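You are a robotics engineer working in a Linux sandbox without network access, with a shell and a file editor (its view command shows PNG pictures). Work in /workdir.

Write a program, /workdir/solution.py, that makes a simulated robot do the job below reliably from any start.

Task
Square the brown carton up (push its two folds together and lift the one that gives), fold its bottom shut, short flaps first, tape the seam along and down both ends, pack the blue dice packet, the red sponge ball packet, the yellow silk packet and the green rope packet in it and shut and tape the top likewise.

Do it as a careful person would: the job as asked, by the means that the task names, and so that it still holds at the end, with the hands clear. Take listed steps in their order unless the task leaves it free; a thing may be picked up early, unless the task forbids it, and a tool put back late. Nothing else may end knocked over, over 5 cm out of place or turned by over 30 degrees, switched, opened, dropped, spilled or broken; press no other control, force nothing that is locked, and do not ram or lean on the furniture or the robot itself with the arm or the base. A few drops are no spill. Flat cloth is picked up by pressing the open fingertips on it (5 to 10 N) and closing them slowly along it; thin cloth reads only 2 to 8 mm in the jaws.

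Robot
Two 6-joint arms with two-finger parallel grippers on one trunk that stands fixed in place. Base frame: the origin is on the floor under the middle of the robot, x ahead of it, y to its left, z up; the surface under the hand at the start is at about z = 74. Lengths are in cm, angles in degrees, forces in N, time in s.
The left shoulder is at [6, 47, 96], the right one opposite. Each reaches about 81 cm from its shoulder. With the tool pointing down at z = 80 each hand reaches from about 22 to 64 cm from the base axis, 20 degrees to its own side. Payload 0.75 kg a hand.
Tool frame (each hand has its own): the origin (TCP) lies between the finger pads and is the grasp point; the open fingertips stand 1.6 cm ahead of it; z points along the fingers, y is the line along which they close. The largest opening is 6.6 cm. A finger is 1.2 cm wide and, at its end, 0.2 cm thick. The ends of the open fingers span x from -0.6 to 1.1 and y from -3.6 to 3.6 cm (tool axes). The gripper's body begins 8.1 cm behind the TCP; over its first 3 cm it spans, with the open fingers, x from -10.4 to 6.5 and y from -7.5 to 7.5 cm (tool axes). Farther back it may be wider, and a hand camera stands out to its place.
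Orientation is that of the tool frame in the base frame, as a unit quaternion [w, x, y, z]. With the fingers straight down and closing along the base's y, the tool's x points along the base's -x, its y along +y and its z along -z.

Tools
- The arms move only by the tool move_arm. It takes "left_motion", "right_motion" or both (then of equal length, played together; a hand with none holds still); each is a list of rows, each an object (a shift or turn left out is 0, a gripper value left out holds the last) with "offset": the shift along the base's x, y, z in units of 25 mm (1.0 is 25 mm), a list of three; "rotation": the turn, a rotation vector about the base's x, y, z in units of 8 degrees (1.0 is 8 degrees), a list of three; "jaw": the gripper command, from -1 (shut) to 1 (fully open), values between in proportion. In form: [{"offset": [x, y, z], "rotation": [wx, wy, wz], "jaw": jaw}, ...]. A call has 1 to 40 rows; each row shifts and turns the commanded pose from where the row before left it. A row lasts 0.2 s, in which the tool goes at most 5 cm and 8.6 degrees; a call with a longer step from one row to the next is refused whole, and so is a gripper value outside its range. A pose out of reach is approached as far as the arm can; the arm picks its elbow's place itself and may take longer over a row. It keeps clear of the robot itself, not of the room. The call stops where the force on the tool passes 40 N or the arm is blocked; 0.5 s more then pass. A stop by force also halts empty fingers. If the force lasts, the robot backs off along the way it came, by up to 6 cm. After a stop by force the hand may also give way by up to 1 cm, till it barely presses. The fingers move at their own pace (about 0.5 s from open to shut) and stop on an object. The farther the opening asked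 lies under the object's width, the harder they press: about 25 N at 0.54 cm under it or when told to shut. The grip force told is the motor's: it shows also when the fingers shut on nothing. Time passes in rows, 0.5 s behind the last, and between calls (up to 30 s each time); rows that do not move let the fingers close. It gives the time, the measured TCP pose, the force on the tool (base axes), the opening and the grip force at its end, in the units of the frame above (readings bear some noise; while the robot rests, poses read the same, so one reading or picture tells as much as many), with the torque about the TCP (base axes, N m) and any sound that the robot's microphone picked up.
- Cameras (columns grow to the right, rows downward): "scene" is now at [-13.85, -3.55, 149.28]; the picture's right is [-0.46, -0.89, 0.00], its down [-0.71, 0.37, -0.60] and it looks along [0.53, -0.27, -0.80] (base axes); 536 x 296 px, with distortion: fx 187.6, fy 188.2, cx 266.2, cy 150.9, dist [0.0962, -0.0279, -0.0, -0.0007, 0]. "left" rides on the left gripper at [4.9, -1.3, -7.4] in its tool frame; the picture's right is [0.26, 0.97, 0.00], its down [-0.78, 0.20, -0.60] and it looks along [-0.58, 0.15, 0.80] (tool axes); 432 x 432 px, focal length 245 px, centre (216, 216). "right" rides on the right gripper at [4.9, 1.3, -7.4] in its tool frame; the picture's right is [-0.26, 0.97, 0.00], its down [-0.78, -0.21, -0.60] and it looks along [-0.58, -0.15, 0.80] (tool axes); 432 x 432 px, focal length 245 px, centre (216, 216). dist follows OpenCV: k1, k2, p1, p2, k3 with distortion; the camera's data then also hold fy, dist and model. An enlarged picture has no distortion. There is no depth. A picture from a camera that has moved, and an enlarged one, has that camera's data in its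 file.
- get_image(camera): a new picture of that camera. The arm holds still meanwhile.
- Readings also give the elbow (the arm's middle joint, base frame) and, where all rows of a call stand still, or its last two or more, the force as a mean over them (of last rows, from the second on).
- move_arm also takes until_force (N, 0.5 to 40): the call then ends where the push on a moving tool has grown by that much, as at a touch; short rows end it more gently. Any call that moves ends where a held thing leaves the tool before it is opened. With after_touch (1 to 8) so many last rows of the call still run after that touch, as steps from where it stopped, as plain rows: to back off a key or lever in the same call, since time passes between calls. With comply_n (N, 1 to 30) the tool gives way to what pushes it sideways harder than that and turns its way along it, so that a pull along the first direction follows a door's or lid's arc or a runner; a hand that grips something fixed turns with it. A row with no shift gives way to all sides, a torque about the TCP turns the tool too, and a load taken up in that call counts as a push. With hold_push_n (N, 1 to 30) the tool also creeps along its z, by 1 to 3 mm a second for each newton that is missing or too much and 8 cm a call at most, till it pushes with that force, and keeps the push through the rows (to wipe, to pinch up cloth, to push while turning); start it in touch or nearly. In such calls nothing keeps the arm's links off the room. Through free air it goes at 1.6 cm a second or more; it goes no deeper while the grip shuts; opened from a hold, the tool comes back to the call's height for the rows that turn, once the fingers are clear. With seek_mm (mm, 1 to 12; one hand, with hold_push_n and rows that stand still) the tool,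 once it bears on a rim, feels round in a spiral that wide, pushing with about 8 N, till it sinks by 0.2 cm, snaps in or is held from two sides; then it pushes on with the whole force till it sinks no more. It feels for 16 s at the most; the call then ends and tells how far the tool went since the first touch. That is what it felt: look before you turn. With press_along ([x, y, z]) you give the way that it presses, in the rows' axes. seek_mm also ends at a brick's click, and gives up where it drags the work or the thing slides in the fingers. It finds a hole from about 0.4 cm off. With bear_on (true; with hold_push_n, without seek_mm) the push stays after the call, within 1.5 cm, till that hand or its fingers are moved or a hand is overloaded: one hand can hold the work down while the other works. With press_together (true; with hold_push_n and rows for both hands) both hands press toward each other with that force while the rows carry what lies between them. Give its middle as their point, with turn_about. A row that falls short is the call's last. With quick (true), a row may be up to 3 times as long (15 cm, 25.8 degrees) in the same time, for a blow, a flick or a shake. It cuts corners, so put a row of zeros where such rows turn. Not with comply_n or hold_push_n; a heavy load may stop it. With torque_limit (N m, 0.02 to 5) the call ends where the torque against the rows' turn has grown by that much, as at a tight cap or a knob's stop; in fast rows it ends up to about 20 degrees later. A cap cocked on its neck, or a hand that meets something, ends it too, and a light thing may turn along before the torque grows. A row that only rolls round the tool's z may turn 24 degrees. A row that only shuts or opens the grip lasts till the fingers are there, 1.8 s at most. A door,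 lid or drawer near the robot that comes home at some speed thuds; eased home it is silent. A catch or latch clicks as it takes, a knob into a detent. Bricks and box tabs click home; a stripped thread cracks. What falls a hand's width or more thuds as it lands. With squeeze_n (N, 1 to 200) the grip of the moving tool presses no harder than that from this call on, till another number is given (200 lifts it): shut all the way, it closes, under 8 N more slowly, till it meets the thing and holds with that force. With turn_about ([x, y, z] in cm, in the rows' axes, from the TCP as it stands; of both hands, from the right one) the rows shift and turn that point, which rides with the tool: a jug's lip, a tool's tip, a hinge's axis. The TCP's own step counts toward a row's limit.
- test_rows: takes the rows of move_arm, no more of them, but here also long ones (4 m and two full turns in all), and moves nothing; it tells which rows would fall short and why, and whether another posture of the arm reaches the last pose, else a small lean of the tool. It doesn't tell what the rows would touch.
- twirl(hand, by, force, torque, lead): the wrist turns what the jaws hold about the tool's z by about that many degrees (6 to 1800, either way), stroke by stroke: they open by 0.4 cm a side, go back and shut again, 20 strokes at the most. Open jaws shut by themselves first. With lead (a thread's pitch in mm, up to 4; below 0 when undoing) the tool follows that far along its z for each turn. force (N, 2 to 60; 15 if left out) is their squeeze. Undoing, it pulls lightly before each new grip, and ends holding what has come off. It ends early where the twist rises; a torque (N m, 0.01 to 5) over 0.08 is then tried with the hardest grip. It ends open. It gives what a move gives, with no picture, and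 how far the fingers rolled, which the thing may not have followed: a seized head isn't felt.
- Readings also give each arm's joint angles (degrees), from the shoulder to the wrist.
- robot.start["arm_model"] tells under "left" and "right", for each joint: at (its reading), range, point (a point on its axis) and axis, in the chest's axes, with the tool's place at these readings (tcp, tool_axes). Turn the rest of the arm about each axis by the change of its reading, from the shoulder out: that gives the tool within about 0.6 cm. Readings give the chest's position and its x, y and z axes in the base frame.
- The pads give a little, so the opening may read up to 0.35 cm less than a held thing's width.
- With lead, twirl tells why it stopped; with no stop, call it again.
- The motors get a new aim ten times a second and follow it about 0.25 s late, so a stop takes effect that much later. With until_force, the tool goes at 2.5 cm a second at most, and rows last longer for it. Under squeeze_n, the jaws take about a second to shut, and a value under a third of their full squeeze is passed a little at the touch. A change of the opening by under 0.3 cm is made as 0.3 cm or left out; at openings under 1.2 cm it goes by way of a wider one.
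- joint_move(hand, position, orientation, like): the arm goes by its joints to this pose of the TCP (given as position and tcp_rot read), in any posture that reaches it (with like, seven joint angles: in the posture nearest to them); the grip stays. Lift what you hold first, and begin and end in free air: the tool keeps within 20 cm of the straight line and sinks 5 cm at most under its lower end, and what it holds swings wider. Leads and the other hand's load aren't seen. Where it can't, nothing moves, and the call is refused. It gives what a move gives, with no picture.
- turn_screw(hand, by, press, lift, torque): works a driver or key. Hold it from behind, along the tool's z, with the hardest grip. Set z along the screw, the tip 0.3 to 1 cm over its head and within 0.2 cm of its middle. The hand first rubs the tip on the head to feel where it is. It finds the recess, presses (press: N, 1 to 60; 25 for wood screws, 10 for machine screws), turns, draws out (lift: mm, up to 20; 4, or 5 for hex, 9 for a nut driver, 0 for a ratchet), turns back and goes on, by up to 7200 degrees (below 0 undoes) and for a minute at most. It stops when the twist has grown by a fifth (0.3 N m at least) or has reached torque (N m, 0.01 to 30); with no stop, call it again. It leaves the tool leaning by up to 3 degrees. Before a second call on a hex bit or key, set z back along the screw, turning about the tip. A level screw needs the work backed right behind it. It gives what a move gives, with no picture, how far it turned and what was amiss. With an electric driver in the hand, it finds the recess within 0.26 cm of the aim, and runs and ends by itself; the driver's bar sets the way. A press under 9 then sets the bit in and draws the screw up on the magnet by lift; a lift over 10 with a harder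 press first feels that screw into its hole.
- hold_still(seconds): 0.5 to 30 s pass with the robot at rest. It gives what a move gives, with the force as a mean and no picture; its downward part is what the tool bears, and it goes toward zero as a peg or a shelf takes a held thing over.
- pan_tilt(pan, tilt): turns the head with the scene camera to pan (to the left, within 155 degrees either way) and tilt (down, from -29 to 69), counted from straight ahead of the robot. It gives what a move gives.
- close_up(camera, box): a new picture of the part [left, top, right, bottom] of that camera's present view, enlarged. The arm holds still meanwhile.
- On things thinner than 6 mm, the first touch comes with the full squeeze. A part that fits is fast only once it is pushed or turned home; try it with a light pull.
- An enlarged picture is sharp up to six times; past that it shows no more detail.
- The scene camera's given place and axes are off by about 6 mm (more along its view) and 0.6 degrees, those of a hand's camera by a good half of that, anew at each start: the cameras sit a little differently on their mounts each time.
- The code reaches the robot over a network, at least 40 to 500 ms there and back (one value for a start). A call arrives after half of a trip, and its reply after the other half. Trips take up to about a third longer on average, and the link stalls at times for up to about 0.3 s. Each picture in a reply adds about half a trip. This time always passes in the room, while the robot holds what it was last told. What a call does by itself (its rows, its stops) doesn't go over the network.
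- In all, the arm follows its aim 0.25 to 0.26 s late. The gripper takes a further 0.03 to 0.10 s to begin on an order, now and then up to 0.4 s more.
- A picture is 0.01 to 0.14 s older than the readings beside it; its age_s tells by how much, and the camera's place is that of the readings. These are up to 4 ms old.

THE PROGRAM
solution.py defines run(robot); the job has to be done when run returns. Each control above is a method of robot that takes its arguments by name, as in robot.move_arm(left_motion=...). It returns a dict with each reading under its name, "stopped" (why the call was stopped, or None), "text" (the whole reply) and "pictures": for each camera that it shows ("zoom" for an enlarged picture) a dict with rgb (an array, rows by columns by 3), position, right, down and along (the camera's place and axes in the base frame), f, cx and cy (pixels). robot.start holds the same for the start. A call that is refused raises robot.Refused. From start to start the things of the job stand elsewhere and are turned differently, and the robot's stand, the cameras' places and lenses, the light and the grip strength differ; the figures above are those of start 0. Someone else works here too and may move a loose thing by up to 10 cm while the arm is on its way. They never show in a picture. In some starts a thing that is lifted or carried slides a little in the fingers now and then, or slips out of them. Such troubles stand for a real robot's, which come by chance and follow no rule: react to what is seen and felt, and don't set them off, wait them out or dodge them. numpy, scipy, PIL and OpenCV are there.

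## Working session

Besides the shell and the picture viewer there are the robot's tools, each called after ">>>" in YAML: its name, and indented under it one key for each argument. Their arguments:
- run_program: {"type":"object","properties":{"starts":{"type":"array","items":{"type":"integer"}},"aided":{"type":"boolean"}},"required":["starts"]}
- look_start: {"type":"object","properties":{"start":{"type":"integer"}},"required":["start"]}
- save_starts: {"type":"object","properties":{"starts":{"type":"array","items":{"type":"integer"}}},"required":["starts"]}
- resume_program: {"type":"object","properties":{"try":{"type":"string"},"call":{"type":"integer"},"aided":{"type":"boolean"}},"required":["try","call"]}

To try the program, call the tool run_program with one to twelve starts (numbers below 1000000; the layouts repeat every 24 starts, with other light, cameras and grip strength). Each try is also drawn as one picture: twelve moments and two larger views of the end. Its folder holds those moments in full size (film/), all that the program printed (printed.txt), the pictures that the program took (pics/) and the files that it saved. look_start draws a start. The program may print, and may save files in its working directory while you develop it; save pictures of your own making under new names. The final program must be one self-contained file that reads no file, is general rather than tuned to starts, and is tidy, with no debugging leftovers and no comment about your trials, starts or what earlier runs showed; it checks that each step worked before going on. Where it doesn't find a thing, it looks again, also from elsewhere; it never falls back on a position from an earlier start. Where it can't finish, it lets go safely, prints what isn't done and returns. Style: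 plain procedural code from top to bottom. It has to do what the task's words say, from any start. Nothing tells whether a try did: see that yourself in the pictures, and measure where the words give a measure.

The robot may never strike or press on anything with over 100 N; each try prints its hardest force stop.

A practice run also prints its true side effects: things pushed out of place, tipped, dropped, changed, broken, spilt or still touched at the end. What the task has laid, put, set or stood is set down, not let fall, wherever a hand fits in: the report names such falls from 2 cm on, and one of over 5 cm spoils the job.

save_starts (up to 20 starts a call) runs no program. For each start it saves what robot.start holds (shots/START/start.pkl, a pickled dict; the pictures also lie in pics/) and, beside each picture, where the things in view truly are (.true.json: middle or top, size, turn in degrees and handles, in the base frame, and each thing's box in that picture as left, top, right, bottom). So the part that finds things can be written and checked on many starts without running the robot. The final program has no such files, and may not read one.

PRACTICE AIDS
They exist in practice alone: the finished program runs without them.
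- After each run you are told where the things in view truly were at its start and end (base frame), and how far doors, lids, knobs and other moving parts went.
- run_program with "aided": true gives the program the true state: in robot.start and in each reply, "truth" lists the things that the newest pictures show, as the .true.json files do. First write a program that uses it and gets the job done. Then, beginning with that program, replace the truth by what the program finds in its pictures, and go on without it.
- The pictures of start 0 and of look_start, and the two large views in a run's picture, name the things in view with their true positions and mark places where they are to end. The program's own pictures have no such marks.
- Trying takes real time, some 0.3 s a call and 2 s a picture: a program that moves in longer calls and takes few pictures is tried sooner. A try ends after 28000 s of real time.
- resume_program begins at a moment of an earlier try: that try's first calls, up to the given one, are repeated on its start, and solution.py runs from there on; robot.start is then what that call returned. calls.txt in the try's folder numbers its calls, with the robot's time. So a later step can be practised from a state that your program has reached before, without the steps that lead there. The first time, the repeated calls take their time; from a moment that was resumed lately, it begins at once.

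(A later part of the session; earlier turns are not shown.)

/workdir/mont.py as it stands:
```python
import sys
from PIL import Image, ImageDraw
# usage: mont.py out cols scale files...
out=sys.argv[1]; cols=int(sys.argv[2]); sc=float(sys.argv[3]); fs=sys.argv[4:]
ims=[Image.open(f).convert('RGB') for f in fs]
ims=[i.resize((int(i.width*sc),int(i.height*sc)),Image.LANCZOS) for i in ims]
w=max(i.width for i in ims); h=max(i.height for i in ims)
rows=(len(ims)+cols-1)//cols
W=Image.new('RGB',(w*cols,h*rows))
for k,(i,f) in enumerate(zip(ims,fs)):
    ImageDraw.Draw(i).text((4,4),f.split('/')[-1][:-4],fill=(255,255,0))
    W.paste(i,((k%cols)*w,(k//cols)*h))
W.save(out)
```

View /workdir/view/a.png

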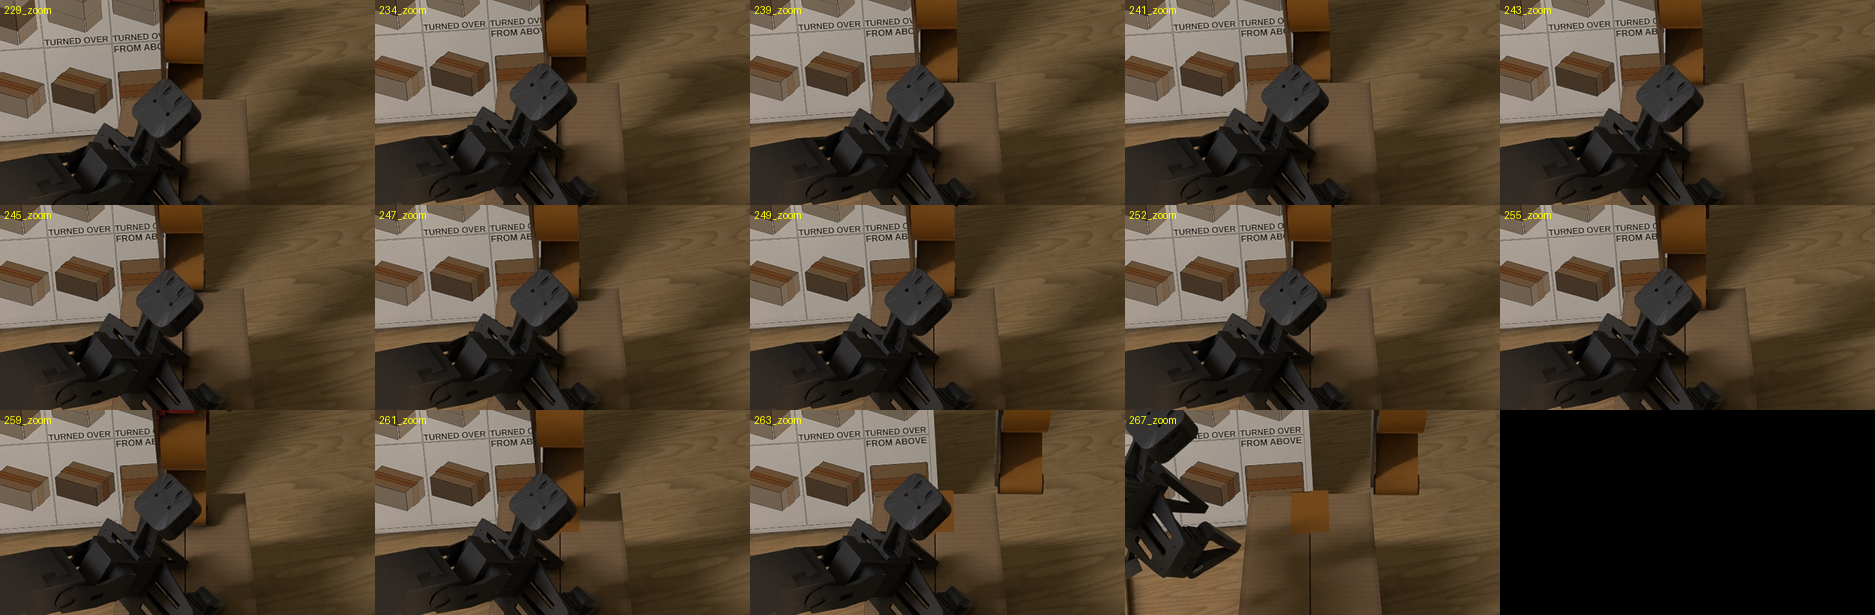

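```bash
cd /workdir; ls; ls dev runs | head -120; cat dev/lib0.py
```

```text
dev
last.sh
log.txt
mont.py
pics
runs
shots
solution.py
start0
view
dev:
e1.py
e10.py
e11.py
e12.py
e13.py
e14.py
e15.py
e16.py
e17.py
e18.py
e19.py
e2.py
e20.py
e21.py
e22.py
e23.py
e3.py
e4.py
e5.py
e6.py
e7.py
e8.py
e9.py
fitk.py
kin.py
lay.py
lib0.py
log.txt
s1.py
s2.py
s3.py
steps.py
viz.py

runs:
003_start1
004_start21
005_start21
006_start21
007_start21
008_start21
009_start21
010_start21
011_start21
012_start21
013_start21
014_start21
015_start21
016_start21
017_start21
018_start21
019_start21
020_start21
021_start21
022_start21
023_start21
024_start21
025_start21
026_start21
027_start21
028_start21
029_start21
030_start21
031_start21
032_start21
033_start21
034_start21
035_start21
036_start21
037_start21
038_start21
039_start21
040_start21
041_start21
042_start21
043_start21
044_start21
045_start21
046_start21
047_start21
import numpy as np, json, pickle
from scipy.spatial.transform import Rotation as Rot
np.set_printoptions(precision=1, suppress=True, linewidth=200)
S = {}
def V(*a): return np.array(a, float)
def unit(v): v=np.asarray(v,float); return v/np.linalg.norm(v)
def rot(axis, deg): return Rot.from_rotvec(unit(axis)*np.radians(deg)).as_matrix()
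def quat2R(q): return Rot.from_quat([q[1],q[2],q[3],q[0]]).as_matrix()
def R2quat(R): q=Rot.from_matrix(R).as_quat(); return [float(q[3]),float(q[0]),float(q[1]),float(q[2])]
def rotvec(R): return np.degrees(Rot.from_matrix(R).as_rotvec())
def frame(z, y=None, x=None):
    z=unit(z)
    if y is not None:
        y=np.asarray(y,float); y=unit(y-z*(y@z)); return np.column_stack([np.cross(y,z),y,z])
    x=np.asarray(x,float); x=unit(x-z*(x@z)); return np.column_stack([x,np.cross(z,x),z])
DOWN=frame([0,0,-1],y=[0,1,0])
_dat=open('dat.jsonl','w')
def init(robot):
    S['robot']=robot; S['r']=robot.start; S['T']={}; S['n']=0
    note(robot.start)
    S['cmd']={h:pose(h) for h in ('left','right')}
def note(r):
    if 'left_position' in r: S['r']=r
    for t in r.get('truth') or []: S['T'][t['name']]=t
    return r
def pose(h): return np.array(S['r'][h+'_position'],float), quat2R(S['r'][h+'_tcp_rot'])
def force(h): return np.array(S['r'][h+'_wrist_force'],float)
def show(tag='',hands=('left','right')):
    r=S['r']; s=f"[{S['n']}] {tag} t={r['time_s']}"
    for h in hands:
        p,R=pose(h); cp,cR=S['cmd'][h]
        s+=f" | {h[0]} p{p} e{p-cp} a{np.linalg.norm(rotvec(R@cR.T)):.1f} F{force(h)} g{r[h+'_finger_gap']}"
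    if r.get('stopped'): s+=' STOP '+str(r['stopped'])[11:62]
    print(s)
def rows_for(start, wps, counts):
    rows=[]; p0,R0=start
    for (p1,R1,jaw),n in zip(wps,counts):
        d=(p1-p0)/n/2.5; w=rotvec(R1@R0.T)/n/8
        for i in range(n):
            row={'offset':[float(v) for v in d],'rotation':[float(v) for v in w]}
            if jaw is not None: row['jaw']=float(jaw)
            rows.append(row)
        p0,R0=p1,R1
    return rows
def move(left=None, right=None, step=3.0, turn=7.0, still=0, tag='', **kw):
    """each hand: a waypoint (p,R[,jaw]) or a list of them"""
    plan={}
    for h,w in (('left',left),('right',right)):
        if w is None: continue
        if isinstance(w,tuple): w=[w]
        p0,R0=S['cmd'][h]; out=[]
        for x in w:
            p=p0 if x[0] is None else np.array(x[0],float); R=R0 if len(x)<2 or x[1] is None else x[1]
            out.append((p,R,x[2] if len(x)>2 else None)); p0,R0=p,R
        plan[h]=out
    m=max(len(w) for w in plan.values())
    counts=[1]*m
    for h,w in plan.items():
        while len(w)<m: w.append(w[-1])
        p0,R0=S['cmd'][h]
        for i,(p,R,j) in enumerate(w):
            counts[i]=max(counts[i],int(np.ceil(np.linalg.norm(p-p0)/step-1e-6)),int(np.ceil(np.linalg.norm(rotvec(R@R0.T))/turn-1e-6))); p0,R0=p,R
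    rows={h:rows_for(S['cmd'][h],w,counts)+[{'offset':[0,0,0]}]*still for h,w in plan.items()}
    N=sum(counts)+still
    for a in range(0,N,40):
        r=note(S['robot'].move_arm(**{h+'_motion':x[a:a+40] for h,x in rows.items()},**kw)); S['n']+=1
        if r['stopped']: break
    for h,w in plan.items():
        S['cmd'][h]=pose(h) if r['stopped'] or h+' hand out of reach' in r['text'] else (w[-1][0],w[-1][1])
    for h in plan:
        if not r['stopped'] and 'out of reach' not in r['text']: _dat.write(json.dumps([h,list(map(float,S['cmd'][h][0])),S['cmd'][h][1].tolist(),r[h+'_joint angles'],r[h+'_position'],r[h+'_tcp_rot'],r[h+'_wrist_force'],r[h+'_torque']],default=lambda a:a.tolist())+'\n'); _dat.flush()
    if tag is not None: show(tag,list(plan))
    extra=[l for l in r['text'].split('\n') if not l.startswith(('time_s','left_','right_','chest','head','left joints','right joints','stops so far','stopped in'))]
    if extra: print(f"     >>[{S['n']}]",' / '.join(extra)[:200])
    return r
def jaw(h, v, rows=3, **kw):
    return move(**{h:(None,None,v)}, still=rows, tag=f'jaw {h} {v}', **kw)
def pic(cam):
    S['n']+=1
    return note(S['robot'].get_image(camera=cam))['pictures'][cam]
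def project(c,P):
    d=np.asarray(P,float)-c['position']; z=d@c['along']
    x=(d@c['right'])/z; y=(d@c['down'])/z
    if 'dist' in c:
        k1,k2,p1,p2,k3=c['dist']; r2=x*x+y*y; g=1+k1*r2+k2*r2*r2+k3*r2**3
        x,y=x*g+2*p1*x*y+p2*(r2+2*x*x), y*g+p1*(r2+2*y*y)+2*p2*x*y
    return np.stack([c['cx']+c['f']*x, c['cy']+c.get('fy',c['f'])*y],-1)
def head(P):
    d=np.asarray(P,float)-V(-13,0,149.5)
    S['n']+=2
    note(S['robot'].pan_tilt(pan=float(np.degrees(np.arctan2(d[1],d[0]))),tilt=float(np.degrees(np.arctan2(-d[2],np.hypot(d[0],d[1]))))))
    S['scene']=note(S['robot'].get_image(camera='scene'))['pictures']['scene']
    return S['scene']
def zoom(P,half,c=None,cam='scene'):
    c=c or S['scene']; u,v=project(c,P); w=half*c['f']/((np.asarray(P,float)-c['position'])@c['along'])
    H,W=c['rgb'].shape[:2]; wu=w*W/H
    S['n']+=1
    return note(S['robot'].close_up(camera=cam,box=[int(max(0,u-wu)),int(max(0,v-w)),int(min(W,u+wu)),int(min(H,v+w))]))['pictures']['zoom']
CAM={'left':(V(4.9,-1.3,-7.4),np.column_stack([unit([.26,.97,0]),unit([-.78,.20,-.60]),unit([-.58,.15,.80])])),
     'right':(V(4.9,1.3,-7.4),np.column_stack([unit([-.26,.97,0]),unit([-.78,-.21,-.60]),unit([-.58,-.15,.80])]))}
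def tr(*names):
    for n,t in S['T'].items():
        if any(k in n for k in names):
            print('     T',n.replace('brown carton','bc'),t.get('centre',t.get('top')),*[f'{k}={t[k]}' for k in ('yaw','tilt','now') if k in t])
Z=V(0,0,1)
def tipat(tip,R,off=(0,0,1.6)): return np.asarray(tip,float)-R@np.asarray(off,float)
def tilted(d,deg,roll=0):
    """fingers lean deg from straight down toward the level direction d; the mount (-x) is on d's side"""
    d=unit(d); z=-Z*np.cos(np.radians(deg))+d*np.sin(np.radians(deg))
    R=frame(z,y=np.cross(Z,d))
    return R@rot([0,0,1],roll) if roll else R
def ang():
    o=[]
    for n,t in sorted(S['T'].items()):
        if 'now' in t: o.append(''.join(w[0] for w in n.split()[2:])+f"={t['now']:.0f}")
    c=S['T'].get('brown carton')
    print('     A',' '.join(o), *( [c['centre'],c['yaw'],c['tilt']] if c else []))
import builtins
_log=open('log.txt','w')
def print(*a):
    builtins.print(*a,file=_log,flush=True)
SH={'left':V(6,47,96),'right':V(6,-47,96)}
def ik(h,p,R,flip=False):
    """joint angles (right-arm signs) and wrist distance"""
    w=np.asarray(p,float)-R[:,2]*19.97-SH[h]
    q0=np.degrees(np.arctan2(w[1],w[0])); r=np.hypot(w[0],w[1]); d=np.hypot(r,w[2])
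    a,b=np.hypot(5.96,30),30.0; off=np.degrees(np.arctan2(5.96,30))
    dd=min(d,a+b-1e-6)
    e=np.degrees(np.arccos((dd*dd-a*a-b*b)/(2*a*b)))
    q1=np.degrees(np.arctan2(r,w[2]))-np.degrees(np.arccos((a*a+dd*dd-b*b)/(2*a*dd)))-off
    q3=e+off
    M=(rot(Z,q0)@rot([0,1,0],q1+q3)).T@R
    q5=np.degrees(np.arccos(np.clip(M[2,2],-1,1))); q4=np.degrees(np.arctan2(M[1,2],M[0,2])); q6=np.degrees(np.arctan2(M[2,1],-M[2,0]))
    if flip: q5=-q5; q4=(q4+360)%360-180; q6=(q6+360)%360-180
    return V(q0,q1,q3,q4,q5,q6),d
def joints(h):
    q=np.array(S['r'][h+'_joint angles'])[[0,1,3,4,5,6]]
    return q*(V(-1,1,1,-1,1,-1) if h=='left' else 1)
def sind(a): return np.sin(np.radians(a))
def cosd(a): return np.cos(np.radians(a))
def face(s): return V(-0.55-0.326*s,0,1.6-0.945*s)
def touch(h,goal,n=14,step=.4):
    last=None
    for k in range(7):
        r=move(**{h:(goal,None)},step=step,until_force=n,tag=None)
        p=pose(h)[0]
        if not r['stopped']: return False
        if last is not None and np.linalg.norm(p-last)<.15: return True
        last=p
    return True
def shift(left=None,right=None,**kw):
    return move(**{h:(S['cmd'][h][0]+np.asarray(d,float),None) for h,d in (('left',left),('right',right)) if d is not None},**kw)
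def ylean(d,t,xdir):
    return frame(-Z*cosd(t)+unit(d)*sind(t),x=xdir)
def ck(name):
    pickle.dump({k:v for k,v in S.items() if k not in('robot','r')},open(f'ck_{name}.pkl','wb')); print(f'#### ck {name} at call',S['n'])
def resume(robot,run,name):
    import glob
    S.update(pickle.load(open(glob.glob(f'/workdir/runs/{run:03d}_*/ck_{name}.pkl')[0],'rb'))); S['robot']=robot; S['r']=robot.start
    if 'left_position' not in robot.start: print('no readings')
    note(robot.start)
def wait(s):
    S['n']+=1; note(S['robot'].hold_still(seconds=s))
def settle(tol=.25,tries=3,**goal):
    """goal: hand=(p,R): corrects the command until the readings are there"""
    for k in range(tries):
        fix={}
        for h,(p,R) in goal.items():
            q,Q=pose(h)
            if np.linalg.norm(p-q)>tol or np.linalg.norm(rotvec(R@Q.T))>1.5:
                fix[h]=(S['cmd'][h][0]+.8*(p-q),Rot.from_rotvec(np.radians(.8*rotvec(R@Q.T))).as_matrix()@S['cmd'][h][1])
        if not fix: return
        move(**fix,tag=None)
def goto(h,p,R,flip=False,tag='goto'):
    q,d=ik(h,p,R,flip); q=q*(V(-1,1,1,-1,1,-1) if h=='left' else 1)
    like=[float(v) for v in (q[0],q[1],0,q[2],q[3],q[4],q[5])]
    S['n']+=1
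    r=note(S['robot'].joint_move(hand=h,position=[float(v) for v in p],orientation=R2quat(R),like=like))
    S['cmd'][h]=(np.array(p,float),R)
    if tag is not None: show(tag,[h]); print('     q',joints(h),'want',ik(h,p,R,flip)[0])
    return r
def between(h,a,b,t):
    """pose part way from a to b, with the wrist's roll kept inside its range"""
    flip=joints(h)[4]<0
    (p0,R0),(p1,R1)=a,b
    p=p0+(p1-p0)*t; ax=np.cross(R0[:,2],R1[:,2]); an=np.degrees(np.arctan2(np.linalg.norm(ax),R0[:,2]@R1[:,2]))
    R=(rot(ax,an*t) if an>.01 else np.eye(3))@R0
    q=ik(h,p0,R0,flip)[0][5]*(1-t)+ik(h,p1,R1,flip)[0][5]*t
    return p,R@rot(Z,q-ik(h,p,R,flip)[0][5])
def travel(left=None,right=None,n=6,step=4,turn=8,tag=None,**kw):
    plan={}
    for h,w in (('left',left),('right',right)):
        if w is None: continue
        if isinstance(w,tuple): w=[w]
        a=S['cmd'][h]; plan[h]=[]
        for x in w:
            b=(a[0] if x[0] is None else np.asarray(x[0],float),a[1] if x[1] is None else x[1])
            plan[h]+=[between(h,a,b,(k+1)/n)+tuple(x[2:]) for k in range(n)]; a=b
    return move(**plan,step=step,turn=turn,tag=tag,**kw)
def gunpose():
    """roller centre and gun axes, from the truth and the closing axis"""
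    g=S['T']['red tape gun']; G=V(*g['centre']); d=G-V(*g['handles'][0]); y=pose('right')[1][:,1]
    y=y*S.get('gsign',1); n=unit(np.cross(d,y)); e=unit(d)
    gx=rot(n,-np.degrees(np.arctan2(1.8,9.3)))@e; gy=np.cross(n,gx)
    return G+14.1*gx-5*gy,np.column_stack([gx,gy,n])
def gunin():
    c,G=gunpose(); p,R=pose('right'); S['gun']=(R.T@(c-p),R.T@G)
    print('     G roller',c,'in tool',S['gun'][0],'gx',G[:,0].round(2).tolist(),'gz',G[:,2].round(2).tolist())
def gp(c,th,trav):
    """tool pose that puts the roller's centre at c, the handle leaning th toward the travel"""
    G=rot(np.cross(Z,trav),th)@np.column_stack([-Z,-trav,np.cross(Z,trav)])
    R=G@S['gun'][1].T
    return (c-R@S['gun'][0],R)

def under(s): return V(0.55+0.326*s,0,1.6-0.945*s)
def track(h,way,mask=V(1,1,0),gain=.7,cap=4,tag=None,each=None,**kw):
    """way: (p,R,push) ; the error along mask is fed back"""
    bias=S['cmd'][h][0]-pose(h)[0]; bias=bias*mask*.5
    for k,(p,R,push) in enumerate(way):
        r=move(**{h:(p+push+bias,R)},tag=tag,**kw)
        if r['stopped']: return False
        bias=bias+gain*(p-pose(h)[0])*mask
        if np.linalg.norm(bias)>cap: bias*=cap/np.linalg.norm(bias)
        if each: each(k)
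    return True
def track2(ways,mask=V(1,1,1),gain=.7,cap=4,tag=None,each=None,**kw):
    """ways: hand -> [(p,R[,jaw])]; the error along mask is fed back"""
    bias={h:np.zeros(3) for h in ways}
    for k in range(len(next(iter(ways.values())))):
        r=move(**{h:(w[k][0]+bias[h],)+tuple(w[k][1:]) for h,w in ways.items()},tag=None,**kw)
        if tag is not None: print(f"[{S['n']}]",tag,k,*[f"{h[0]} err{pose(h)[0]-w[k][0]} b{bias[h]} F{force(h)}" for h,w in ways.items()],(r['stopped'] or '')[:50],'REACH' if 'out of reach' in r['text'] else '')
        if r['stopped']: return False
        for h,w in ways.items():
            b=bias[h]+gain*(w[k][0]-pose(h)[0])*mask
            bias[h]=b*min(1,cap/max(1e-6,np.linalg.norm(b)))
        if each: each(k)
    return True
def az(a): return V(cosd(a),sind(a),0)
def boxpose():
    c=S['T']['brown carton']; u=az(c['yaw']); w=np.cross(Z,u); M=V(*c['centre'])
    lw=S['T']['brown carton left wall']['now']; d=u*cosd(lw)+w*sind(lw)
    return M+d*7.65+Z*5.0,u,w
```

```bash
cd /workdir; cat dev/steps.py; echo ------; cat dev/e20.py; echo ------; cat dev/e21.py
```

```text
def look(P=None,half=20):
    zoom(S['M'] if P is None else P,half); ang()
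def turnbox(goal,yaw):
    M,u,w=boxpose()
    R=tilted(u,0); g=M-w*7.6+Z*6.2
    travel(right=(g+Z*7,R,0.2),left=(V(30,15,108),tilted(az(-55),30))); settle(right=(g+Z*4,R)); shift(right=-Z*4,step=1,tag=None); move(right=(None,None,-1),still=4,tag=None)
    a=yaw-np.degrees(np.arctan2(u[1],u[0]))
    way=[(M+(goal-M)*k+rot(Z,a*k)@(g-M)+Z*(1.2 if k<1 else 0),rot(Z,a*k)@R) for k in np.linspace(0,1,8)]
    move(right=way,step=1.5,still=2,tag=None); move(right=(None,None,0),still=3,tag=None); shift(right=Z*7,tag=None); look()
def tuck(gap=1.2):
    for s in (1,-1):
        M,u,w=boxpose(); R=tilted(w,10); H=M+s*u*10.6
        travel(right=(tipat(H+Z*9,R),R,1)); settle(right=(tipat(H+Z*3,R),R))
        shift(right=-Z*6.6,step=.8,tag=None)
        move(right=(None,None,gap/3.3-1),still=6,tag=None)
        move(right=(None,None,.6),still=2,tag=None); shift(right=Z*12,step=1.5,tag=None); look()
def longflaps():
    M,u,w=boxpose(); print(M)
    def at(s,x,z):
        R=tilted(az(-75),48) if s>0 else tilted(w,45)
        return (tipat(M+Z*(.2+z)+s*w*(7.6-x),R),R,-1)
    print([ik('left',*at(1,x,z)[:2])[1] for x,z in ((0,5),(5,0))])
    travel(left=at(1,-4,11),right=at(-1,-4,12)); move(left=at(1,-2.5,5),right=at(-1,-2.5,5),tag=None)
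    settle(left=at(1,-2,5)[:2],right=at(-1,-2,5)[:2]); look()
    P=[(-1,5),(0,5),(.8,5),(1.6,5),(2.4,4.9),(3.1,4.5),(3.7,3.8),(4.2,3),(4.6,2),(4.8,1),(4.8,.2),(4.8,-.3)]
    track2({h:[at(s,*p) for p in P] for h,s in (('left',1),('right',-1))},cap=6,gain=.6,tag='w',each=lambda k: look() if k%2 else None,step=.7,turn=3)
    wait(3); look()
    shift(left=Z*4+w*4,right=Z*4-w*4,step=1.5,tag=None); shift(left=Z*5+V(-4,6,0),right=Z*8-w*6,tag=None); wait(2); look()
def takegun(tilt=5,gxp=-5.2,deep=0.7):
    g=S['T']['red tape gun']; G=V(*g['centre']); RG=rot(Z,g['yaw']); gx=RG[:,0]
    Hd=G+RG@V(gxp,-1.8,0)
    for extra in range(0,20,2):
        R=tilted(rot(Z,extra)@gx,tilt,180); q=ik('right',Hd,R)[0]
        if 90<q[5]<171: break
    print('extra',extra,q); S['gsign']=-1
    P=Hd-Z*deep
    travel(right=(P+Z*14,R,.6),n=10); head(G+Z*5)
    settle(right=(P+Z*5,R)); shift(right=-Z*5,step=1)
    jaw('right',-1,6); print('grip',S['r']['right_finger_force']); zoom(Hd,14); gunin()
    S['gunhome']=(P,R)
    shift(right=Z*8,step=1,still=3); zoom(Hd+Z*5,16); gunin()
    shift(right=Z*14,step=2,still=3); zoom(Hd+Z*15,16); gunin()

def shutlong(s0=-3):
    M,u,w=boxpose(); print(M)
    def at(s,x,z):
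        R=tilted(az(-78),52) if s>0 else tilted(w,48)
        return (tipat(M+u*s0+Z*(.2+z)+s*w*(7.6-x),R),R,-1)
    travel(left=at(1,-4,11),right=at(-1,-4,12)); move(left=at(1,-2.5,5),right=at(-1,-2.5,5),tag=None)
    settle(left=at(1,-2,5)[:2],right=at(-1,-2,5)[:2])
    P=[(-1,5),(0,5),(.8,5),(1.6,5),(2.4,4.9),(3.1,4.5),(3.7,3.8),(4.2,3),(4.5,2),(4.5,1),(4.5,.2),(4.5,-.3)]
    track2({h:[at(s,*p) for p in P] for h,s in (('left',1),('right',-1))},cap=6,gain=.6,step=.7,turn=3)
    wait(1); look(); M,u,w=boxpose()
    shift(left=Z*4+w*1.5,step=1,tag=None); shift(left=Z*4,tag=None); settle(left=at(1,7.2,7)[:2]); look()
    track2({'left':[at(1,*p) for p in ((7.2,5),(7.4,4),(7.9,3),(8.3,2),(8.6,1),(8.7,.3))]},cap=5,gain=.6,tag='h',step=.6)
    shift(left=-Z*2,step=.4,still=2); look()
    shift(right=Z*4-w*1,step=1,tag=None); shift(right=Z*6-w*8,tag=None); look()
def carrygun(t,goal):
    R0=S['cmd']['right'][1]; P=V(38,-46,102)
    Rv=tilted(az(np.degrees(np.arctan2(R0[1,2],R0[0,2]))),0,180)
    move(right=(P,Rv),step=2,turn=5,tag=None)
    q=joints('right')[5]
    move(right=[(P,Rv@rot(Z,-a)) for a in np.linspace(0,q+90,8)],turn=8,tag=None); head(V(42,-35,95)); gunin()
    travel(right=gp(goal,5,t),step=2,turn=5,tag='v'); zoom(V(48,-32,100),22); gunin()
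def roll(way,t,each=None,gain=.6,cap=3):
    """way: (roller centre, lean, push, mask)"""
    for k,(c,th,push,mask) in enumerate(way):
        p,R=gp(c,th,t)
        r=move(right=(p+push+S['bias'],R),step=.5,turn=2.5,tag=None)
        q,Q=pose('right'); e=(p+push-q)*mask
        print(f"[{S['n']}] th{th:.0f} err{q-p} rot{rotvec(Q@R.T)} b{S['bias']} F{force('right')} g{r['right_finger_gap']} d{ik('right',q,Q)[1]:.0f}",(r['stopped'] or '')[:40],'REACH' if 'out of reach' in r['text'] else '')
        S['bias']=np.clip(S['bias']+gain*e,-cap,cap)
        if each: each(k)
def rel():
    M,u,w=boxpose(); c=gunpose()[0]-M; p,R=pose('right'); e=p+R@S['gun'][0]-M
    print('     rel u,w,z',V(c@u,c@w,c[2]),'est',V(e@u,e@w,e[2]))
def ease(h):
    move(**{h:pose(h)},step=1,tag=None)
def shutlong2(s0=1,s1=-4.5,a=-62,tilt=50):
    M,u,w=boxpose(); print(M)
    def at(s,x,z):
        R=tilted(az(-78),52) if s>0 else tilted(w,48)
        return (tipat(M+u*s0+Z*(.2+z)+s*w*(7.6-x),R),R,-1)
    travel(left=at(1,-4,11),right=at(-1,-4,12)); move(left=at(1,-2.5,5),right=at(-1,-2.5,5),tag=None)
    settle(left=at(1,-2,5)[:2],right=at(-1,-2,5)[:2])
    P=[(-1,5),(0,5),(.8,5),(1.6,5),(2.4,4.9),(3.1,4.5),(3.7,3.8),(4.2,3),(4.5,2),(4.5,1),(4.5,.2),(4.5,-.3)]
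    track2({h:[at(s,*p) for p in P] for h,s in (('left',1),('right',-1))},cap=6,gain=.6,step=.7,turn=3)
    wait(1); look(); M,u,w=boxpose()
    shift(left=Z*4+w*1.5,step=1,tag=None); shift(left=Z*4,tag=None)
    R=tilted(az(a),tilt)
    def hold(z): return (tipat(M+u*s1+Z*(.2+z),R,under(0)),R,1)
    print('ikL',ik('left',*hold(0)[:2]))
    travel(left=hold(8)); settle(left=hold(6.5)[:2]); look()
    track2({'left':[hold(z) for z in (5,4,3,2,1,.3)]},cap=5,gain=.6,tag='h',step=.6)
    shift(left=-Z*2,step=.4,still=2); look()
    shift(right=Z*4-w*1,step=1,tag=None); shift(right=Z*6-w*8,tag=None); look()
------
def run(robot):
    resume(robot,35,'tucked'); head(S['M'])
    shutlong2(); ck('held')
    M,u,w=boxpose(); t=-u
    takegun(gxp=-5.6); carrygun(t,M+u*17-w*14-Z*3); head(M+Z*3); gunin(); ck('gun')
------
def run(robot):
    resume(robot,46,'gun')
    M,u,w=boxpose(); t=-u; F=M+u*11; S['M']=M
    def lk(k=0): zoom(F-u*3,13); ang(); rel()
    A=V(1,1,1); H=V(1,1,0)
    move(right=[gp(F+u*6-Z*3,3,t)],step=1.5,tag=None); settle(right=gp(F+u*3.5-Z*5,3,t)); zoom(F,13); gunin()
    S['bias']=S['cmd']['right'][0]-pose('right')[0]
    roll([(F+u*1.4-Z*5,3,u*x,A) for x in (1.0,0,-1,-2)],t); lk()
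    roll([(F+u*1.4+Z*z,3,-u*2,A) for z in (-3.5,-2,-.5)],t); lk(); ck('wall')
    roll([(F+u*x+Z*z,th,-u*p,A) for x,z,th,p in ((1.4,.6,6,1.7),(1.0,1.3,9,1.5),(.4,1.8,12,1.0),(-.2,1.9,15,.5))],t,lk)
    roll([(F+Z*1.6+t*x,15,-Z*p,H) for x,p in ((.3,.8),(.6,1.2),(1.5,1.2),(2.5,1.2),(3.5,1.2),(4.5,1.2),(5.5,1.2))],t,lambda k: lk() if k%2==0 else None)
    ck('top')
    shift(right=Z*4,step=.5); lk()
    shift(right=Z*2-w*10,step=1); lk()
    ease('left'); shift(left=Z*6,step=.7,tag=None); shift(left=w*12+Z*3,step=1.5,tag=None); lk()
```

```bash
cd /workdir; cat dev/s1.py; echo ------; cat dev/s3.py; echo ------; cat dev/e14.py; echo -----; cat last.sh; cat dev/lay.py; python3 dev/lay.py
```

```text
def square(C,u,slide=8,dbg=True):
    w=np.cross(Z,u); FL=C-11*u; FR=C+26*u
    def look(t=''):
        if dbg: zoom(C+Z*7+u*7,21); ang()
    def RL(t): return ylean(u,t,-w)
    ol=V(0,0.2*np.sign(RL(32)[:,1]@u),1.6)
    RR=tilted(-u,0)
    pl=tipat(FL-1.0*u+Z*.4,RL(32),ol); pr=tipat(FR+1.3*u+Z*.3,RR,face(0))
    move(left=(pl+Z*9,RL(32),-1),right=(pr+Z*9,RR,1),tag=None)
    head(C+7*u)
    move(left=(pl+Z*1.5,RL(32)),right=(pr+Z*1.0,RR),tag=None)
    touch('left',pl-Z*1.5,12); touch('right',pr-Z*1.5,20)
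    pl=pose('left')[0]; pr=pose('right')[0]
    move(left=(pl+u*2.2-Z*.2,RL(32)),right=(pr-u*3.6,RR),step=.5)
    L=pose('left')[0]+pose('left')[1]@ol; Rt=pose('right')[0]+pose('right')[1]@face(0)
    print('span',np.linalg.norm(L-Rt))
    L0=pl+RL(32)@ol+u*2.2-Z*.2; R0=pr+RR@face(0)-u*3.6
    def both(a,s,ease,down,tr,tl=32,h=0,**kw):
        R=tilted(-u,tr)
        tipR=R0+u*(15*cosd(a)-15+s+ease)+Z*(15*sind(a)-.5-down)
        tipL=L0+u*(s+h/np.tan(np.radians(a)))+Z*h
        return move(left=(tipat(tipL,RL(tl),ol),RL(tl)),right=(tipat(tipR,R,face(0)),R),tag=str(a),**kw)
    both(13,0,0,0,0,step=.4,still=6); look()
    both(28,0,0,0,0,step=.5); look()
    both(45,.3*slide,.5,.5,-3,step=.7); 
    both(60,.65*slide,.8,1.2,-8,step=.7); look()
    both(76,slide,1.0,2.2,-15,34,step=.7); look()
    both(78,slide,1.0,2.5,-18,45,3,step=.7,turn=3); look()
    both(85,slide,1.0,2.8,-20,58,6,step=.7,turn=3); look()
    both(100,slide,1.0,2.8,-20,58,6,step=.7,turn=3); look()
    ck('held')
    shift(left=-u*7+Z*3,step=1); shift(left=-u*8+Z*10,tag=None); look()
    def arc(a,ease,down,tr=-20,**kw):
        R=tilted(-u,tr); tipR=R0+u*(15*cosd(a)-15+slide+ease)+Z*(15*sind(a)-.5-down)
        return move(right=(tipat(tipR,R,face(0)),R),tag=str(a),step=.8,**kw)
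    for a,e,d in ((112,1.3,2.5),(124,1.6,2.0),(136,2,1.6),(147,2,1.4)): arc(a,e,d); look()
    for a,e,d in ((130,3.5,.5),(110,4,.3),(90,5,0)): arc(a,e,d)
    look()
    shift(right=u*4+Z*8,tag=None); wait(5); look()
    ck('square')
def run(robot):
    init(robot)
    c=S['T']['brown carton']; C=V(*c['centre']); C[2]=74
    square(C,rot(Z,c['yaw'])[:,0])
------
def standup(M,u,goal,reach=12.45,dbg=True,a0=22,side=1):
    """M: middle of the wall band of the lying tube; the near end goes up"""
    w=np.cross(Z,u)
    def look(t=''):
        if dbg: zoom(M+Z*6,25); ang()
    def RT(a): return frame(w*cosd(a)-Z*sind(a),x=side*u)
    g=-w*(reach-1.6)+Z*7.65
    R=RT(a0)
    print('ik',ik('right',M+g,R),ik('right',goal+Z*23+w*7.65,RT(90)))
    move(right=(M+g+Z*18-w*3,RT(60),1),tag=None)
    move(right=(M+g-w*5.5+Z*3,R),tag='pre')
    settle(right=(M+g-w*4+Z*1.5,R)); head(M); look()
    shift(right=w*4-Z*1.5,step=1); look()
    jaw('right',-1,5); look()
    corners=[(a,b) for a in(-reach,12.45) for b in(-7.85,7.85)]
    way=[]
    for k,a in enumerate(np.linspace(10,90,9)):
        B=rot(-u,a)
        low=max(-(B@(w*c[0]+Z*c[1]))[2] for c in corners)
        c=M+(goal-M)*(a/90); c[2]=74+low+(0.6 if a<90 else 0.2)
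        way.append((c+B@g,RT(max(a,a0))))
    move(right=way[:3],step=1.5,turn=5); look()
    move(right=way[3:6],step=1.5,turn=5); look()
    move(right=way[6:],step=1.5,turn=5,still=2); look()
    jaw('right',0.3,3); shift(right=Z*10,tag=None); look()
def run(robot):
    resume(robot,20,'square')
    c=S['T']['brown carton']; u=rot(Z,c['yaw'])[:,0]; M=V(*c['centre'][:2],81.85)
    standup(M,u,V(40,-15,0))
    tr('carton')
    ck('stood')
------
def run(robot):
    resume(robot,25,'stood')
    M=V(40,-14.4,91.6); head(M); u=rot(Z,-98)[:,0]; w=np.cross(Z,u)
    def look(t=''):
        zoom(M,20); ang()
    def at(s,a,r,off=.3):
        n=-s*u; R=tilted(n,np.interp(a,(0,60,135),(40,36,28) if s<0 else (30,28,12)))
        return (tipat(M+s*u*11.1+r*(Z*cosd(a)+n*sind(a))+off*(-n*cosd(a)+Z*sind(a)),R,under(0) if a>50 else face(0)),R,-1)
    travel(left=at(-1,0,13,3),right=at(1,0,13,3)); move(left=at(-1,0,5.5,2),right=at(1,0,5.5,2),tag=None)
    settle(left=at(-1,0,5.5,1.5)[:2],right=at(1,0,5.5,1.5)[:2]); look()
    A=[0,8,16,26,37,48,60,72,84,96,108,120,130,138,138]
    track2({h:[at(s,a,np.interp(a,(0,60,135),(5.5,5.3,4.6))) for a in A] for h,s in (('left',-1),('right',1))},tag='w',each=lambda k: look() if k%2==0 else None,step=.7,turn=3)
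    wait(3); look()
    shift(left=Z*6,right=Z*6,step=1.5,tag=None); shift(left=Z*6-u*8,right=Z*8+u*5,tag=None); wait(2); look()
    ck('short')
-----
#!/bin/bash
# usage: last.sh [cols] [scale] [glob] : prints the log of the newest try and tiles its pictures
d=${D:-$(ls -d /workdir/runs/* | tail -1)}
echo $d; [ -z "$NOLOG" ] && cat $d/log.txt | cut -c1-220; tail -n 12 $d/printed.txt
python3 /workdir/mont.py /workdir/view/a.png ${1:-3} ${2:-1} $(ls $d/pics/${3:-*}.png | grep -v '/000_' | grep -v scene)
import json,glob,numpy as np
def truth(s):
    T={}
    for f in glob.glob(f'/workdir/shots/{s}/pics/*.true.json'):
        for t in json.load(open(f))['things']: T[t['name']]=t
    return T
def carton(T):
    if 'brown carton' in T:
        c=T['brown carton']; return np.array(c['centre'][:2]),c['yaw']
    t=T['brown carton back wall']; a=np.array(t['axis'][:2]); u=np.array([-a[1],a[0]]); 
    return np.array(t['centre'][:2])-15*u, np.degrees(np.arctan2(u[1],u[0]))
if __name__=='__main__':
  for s in range(24):
    T=truth(s)
    try: C,y=carton(T)
    except Exception as e: print(s,'none',list(T)); continue
    u=np.array([np.cos(np.radians(y)),np.sin(np.radians(y))]); FL=C-11*u; FR=C+26*u
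    g=T.get('red tape gun',{}); tr=T.get('stock tray',{})
    pk=[t for n,t in T.items() if 'packet' in n]
    def corners(t):
        a=np.radians(t['yaw']); x=np.array([np.cos(a),np.sin(a)]); yy=np.array([-x[1],x[0]])
        return [np.array(t['centre'][:2])+i*x*t['size'][0]/2+j*yy*t['size'][1]/2 for i in(-1,1) for j in(-1,1)]
    dp=min((FL-c)@u for t in pk for c in corners(t)) if pk else -1
    print(s,'C',C.round(),round(y),'FL',FL.round(),'dL %.0f'%np.hypot(*(FL-[6,47])),'azL %.0f'%np.degrees(np.arctan2(*(FL-[6,47])[::-1])),'FR',FR.round(),'dR %.0f'%np.hypot(*(FR-[6,-47])),'pk %.0f'%dp,'gun',np.round(g.get('centre',[0,0])[:2]),g.get('yaw'),'tray',np.round(tr.get('centre',[0,0])[:2]),tr.get('yaw'))
0 C [ 41. -26.] -71 FL [ 38. -16.] dL 70 azL -63 FR [ 50. -51.] dR 44 pk 10 gun [ 48. -57.] 7.0 tray [41.  6.] -99.0
1 C [ 44. -14.] -91 FL [44. -3.] dL 62 azL -53 FR [ 43. -40.] dR 38 pk 7 gun [ 54. -47.] 3.0 tray [50. 16.] 1.0
2 C [49. -2.] -88 FL [49.  9.] dL 57 azL -41 FR [ 50. -27.] dR 48 pk 8 gun [0 0] None tray [50. 24.] -85.0
3 C [ 43. -12.] -89 FL [43. -1.] dL 61 azL -52 FR [ 44. -38.] dR 39 pk 8 gun [ 51. -48.] 29.0 tray [48. 16.] 102.0
4 C [ 35. -14.] -7 FL [ 24. -13.] dL 63 azL -73 FR [ 61. -18.] dR 62 pk -29 gun [ 44. -44.] 17.0 tray [48. 14.] 0.0
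5 C [47. -9.] -96 FL [48.  2.] dL 62 azL -47 FR [ 45. -35.] dR 40 pk 9 gun [0 0] None tray [50. 18.] -96.0
6 C [ 45. -10.] -117 FL [50. -1.] dL 65 azL -47 FR [ 33. -34.] dR 31 pk 4 gun [ 51. -43.] 8.0 tray [44. 20.] 175.0
7 C [ 43. -17.] -90 FL [43. -6.] dL 65 azL -55 FR [ 43. -43.] dR 37 pk 9 gun [0 0] None tray [49. 10.] 89.0
8 C [ 39. -13.] -72 FL [35. -2.] dL 57 azL -59 FR [ 47. -38.] dR 42 pk 7 gun [ 48. -50.] 11.0 tray [40. 16.] -97.0
9 C [ 48. -22.] -90 FL [ 48. -11.] dL 72 azL -54 FR [ 48. -48.] dR 42 pk 5 gun [ 56. -58.] 10.0 tray [0 0] None
10 C [ 48. -25.] -85 FL [ 47. -14.] dL 74 azL -56 FR [ 50. -51.] dR 44 pk 13 gun [0 0] None tray [56.  8.] -94.0
11 C [44. -9.] -76 FL [42.  2.] dL 58 azL -52 FR [ 51. -34.] dR 47 pk 5 gun [0 0] None tray [52. 18.] 77.0
12 C [ 52. -21.] -102 FL [ 54. -10.] dL 75 azL -50 FR [ 47. -47.] dR 41 pk 7 gun [0 0] None tray [0 0] None
13 C [ 40. -16.] -116 FL [44. -6.] dL 65 azL -54 FR [ 28. -39.] dR 24 pk 2 gun [ 48. -46.] 9.0 tray [39. 13.] 105.0
14 C [ 41. -16.] -104 FL [44. -5.] dL 64 azL -54 FR [ 35. -41.] dR 29 pk 14 gun [0 0] None tray [0 0] None
15 C [ 39. -14.] 16 FL [ 29. -17.] dL 68 azL -71 FR [64. -7.] dR 70 pk -38 gun [ 48. -48.] 16.0 tray [44. 17.] -97.0
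16 C [ 46. -17.] -57 FL [40. -8.] dL 64 azL -59 FR [ 60. -39.] dR 54 pk 4 gun [ 52. -51.] 10.0 tray [44. 10.] -87.0
17 C [ 38. -18.] -62 FL [33. -8.] dL 62 azL -64 FR [ 50. -41.] dR 44 pk 3 gun [ 48. -54.] 5.0 tray [43. 10.] 102.0
18 C [44. -9.] -97 FL [45.  2.] dL 60 azL -49 FR [ 41. -35.] dR 37 pk 9 gun [0 0] None tray [50. 21.] 102.0
19 C [ 44. -25.] -111 FL [ 48. -14.] dL 75 azL -55 FR [ 35. -49.] dR 29 pk 11 gun [ 51. -58.] 11.0 tray [37. 14.] -3.0
20 C [ 39. -12.] -90 FL [39. -1.] dL 58 azL -55 FR [ 39. -38.] dR 35 pk 7 gun [ 43. -49.] 13.0 tray [40. 14.] -90.0
21 C [37. -4.] -88 FL [37.  7.] dL 51 azL -52 FR [ 38. -30.] dR 36 pk 7 gun [ 44. -38.] 12.0 tray [44. 21.] -89.0
22 C [ 38. -12.] -90 FL [38. -1.] dL 58 azL -56 FR [ 38. -38.] dR 33 pk 11 gun [0 0] None tray [39. 18.] -90.0
23 C [42. -8.] -88 FL [41.  3.] dL 56 azL -51 FR [ 43. -34.] dR 39 pk 7 gun [ 49. -41.] 22.0 tray [45. 19.] -91.0
```

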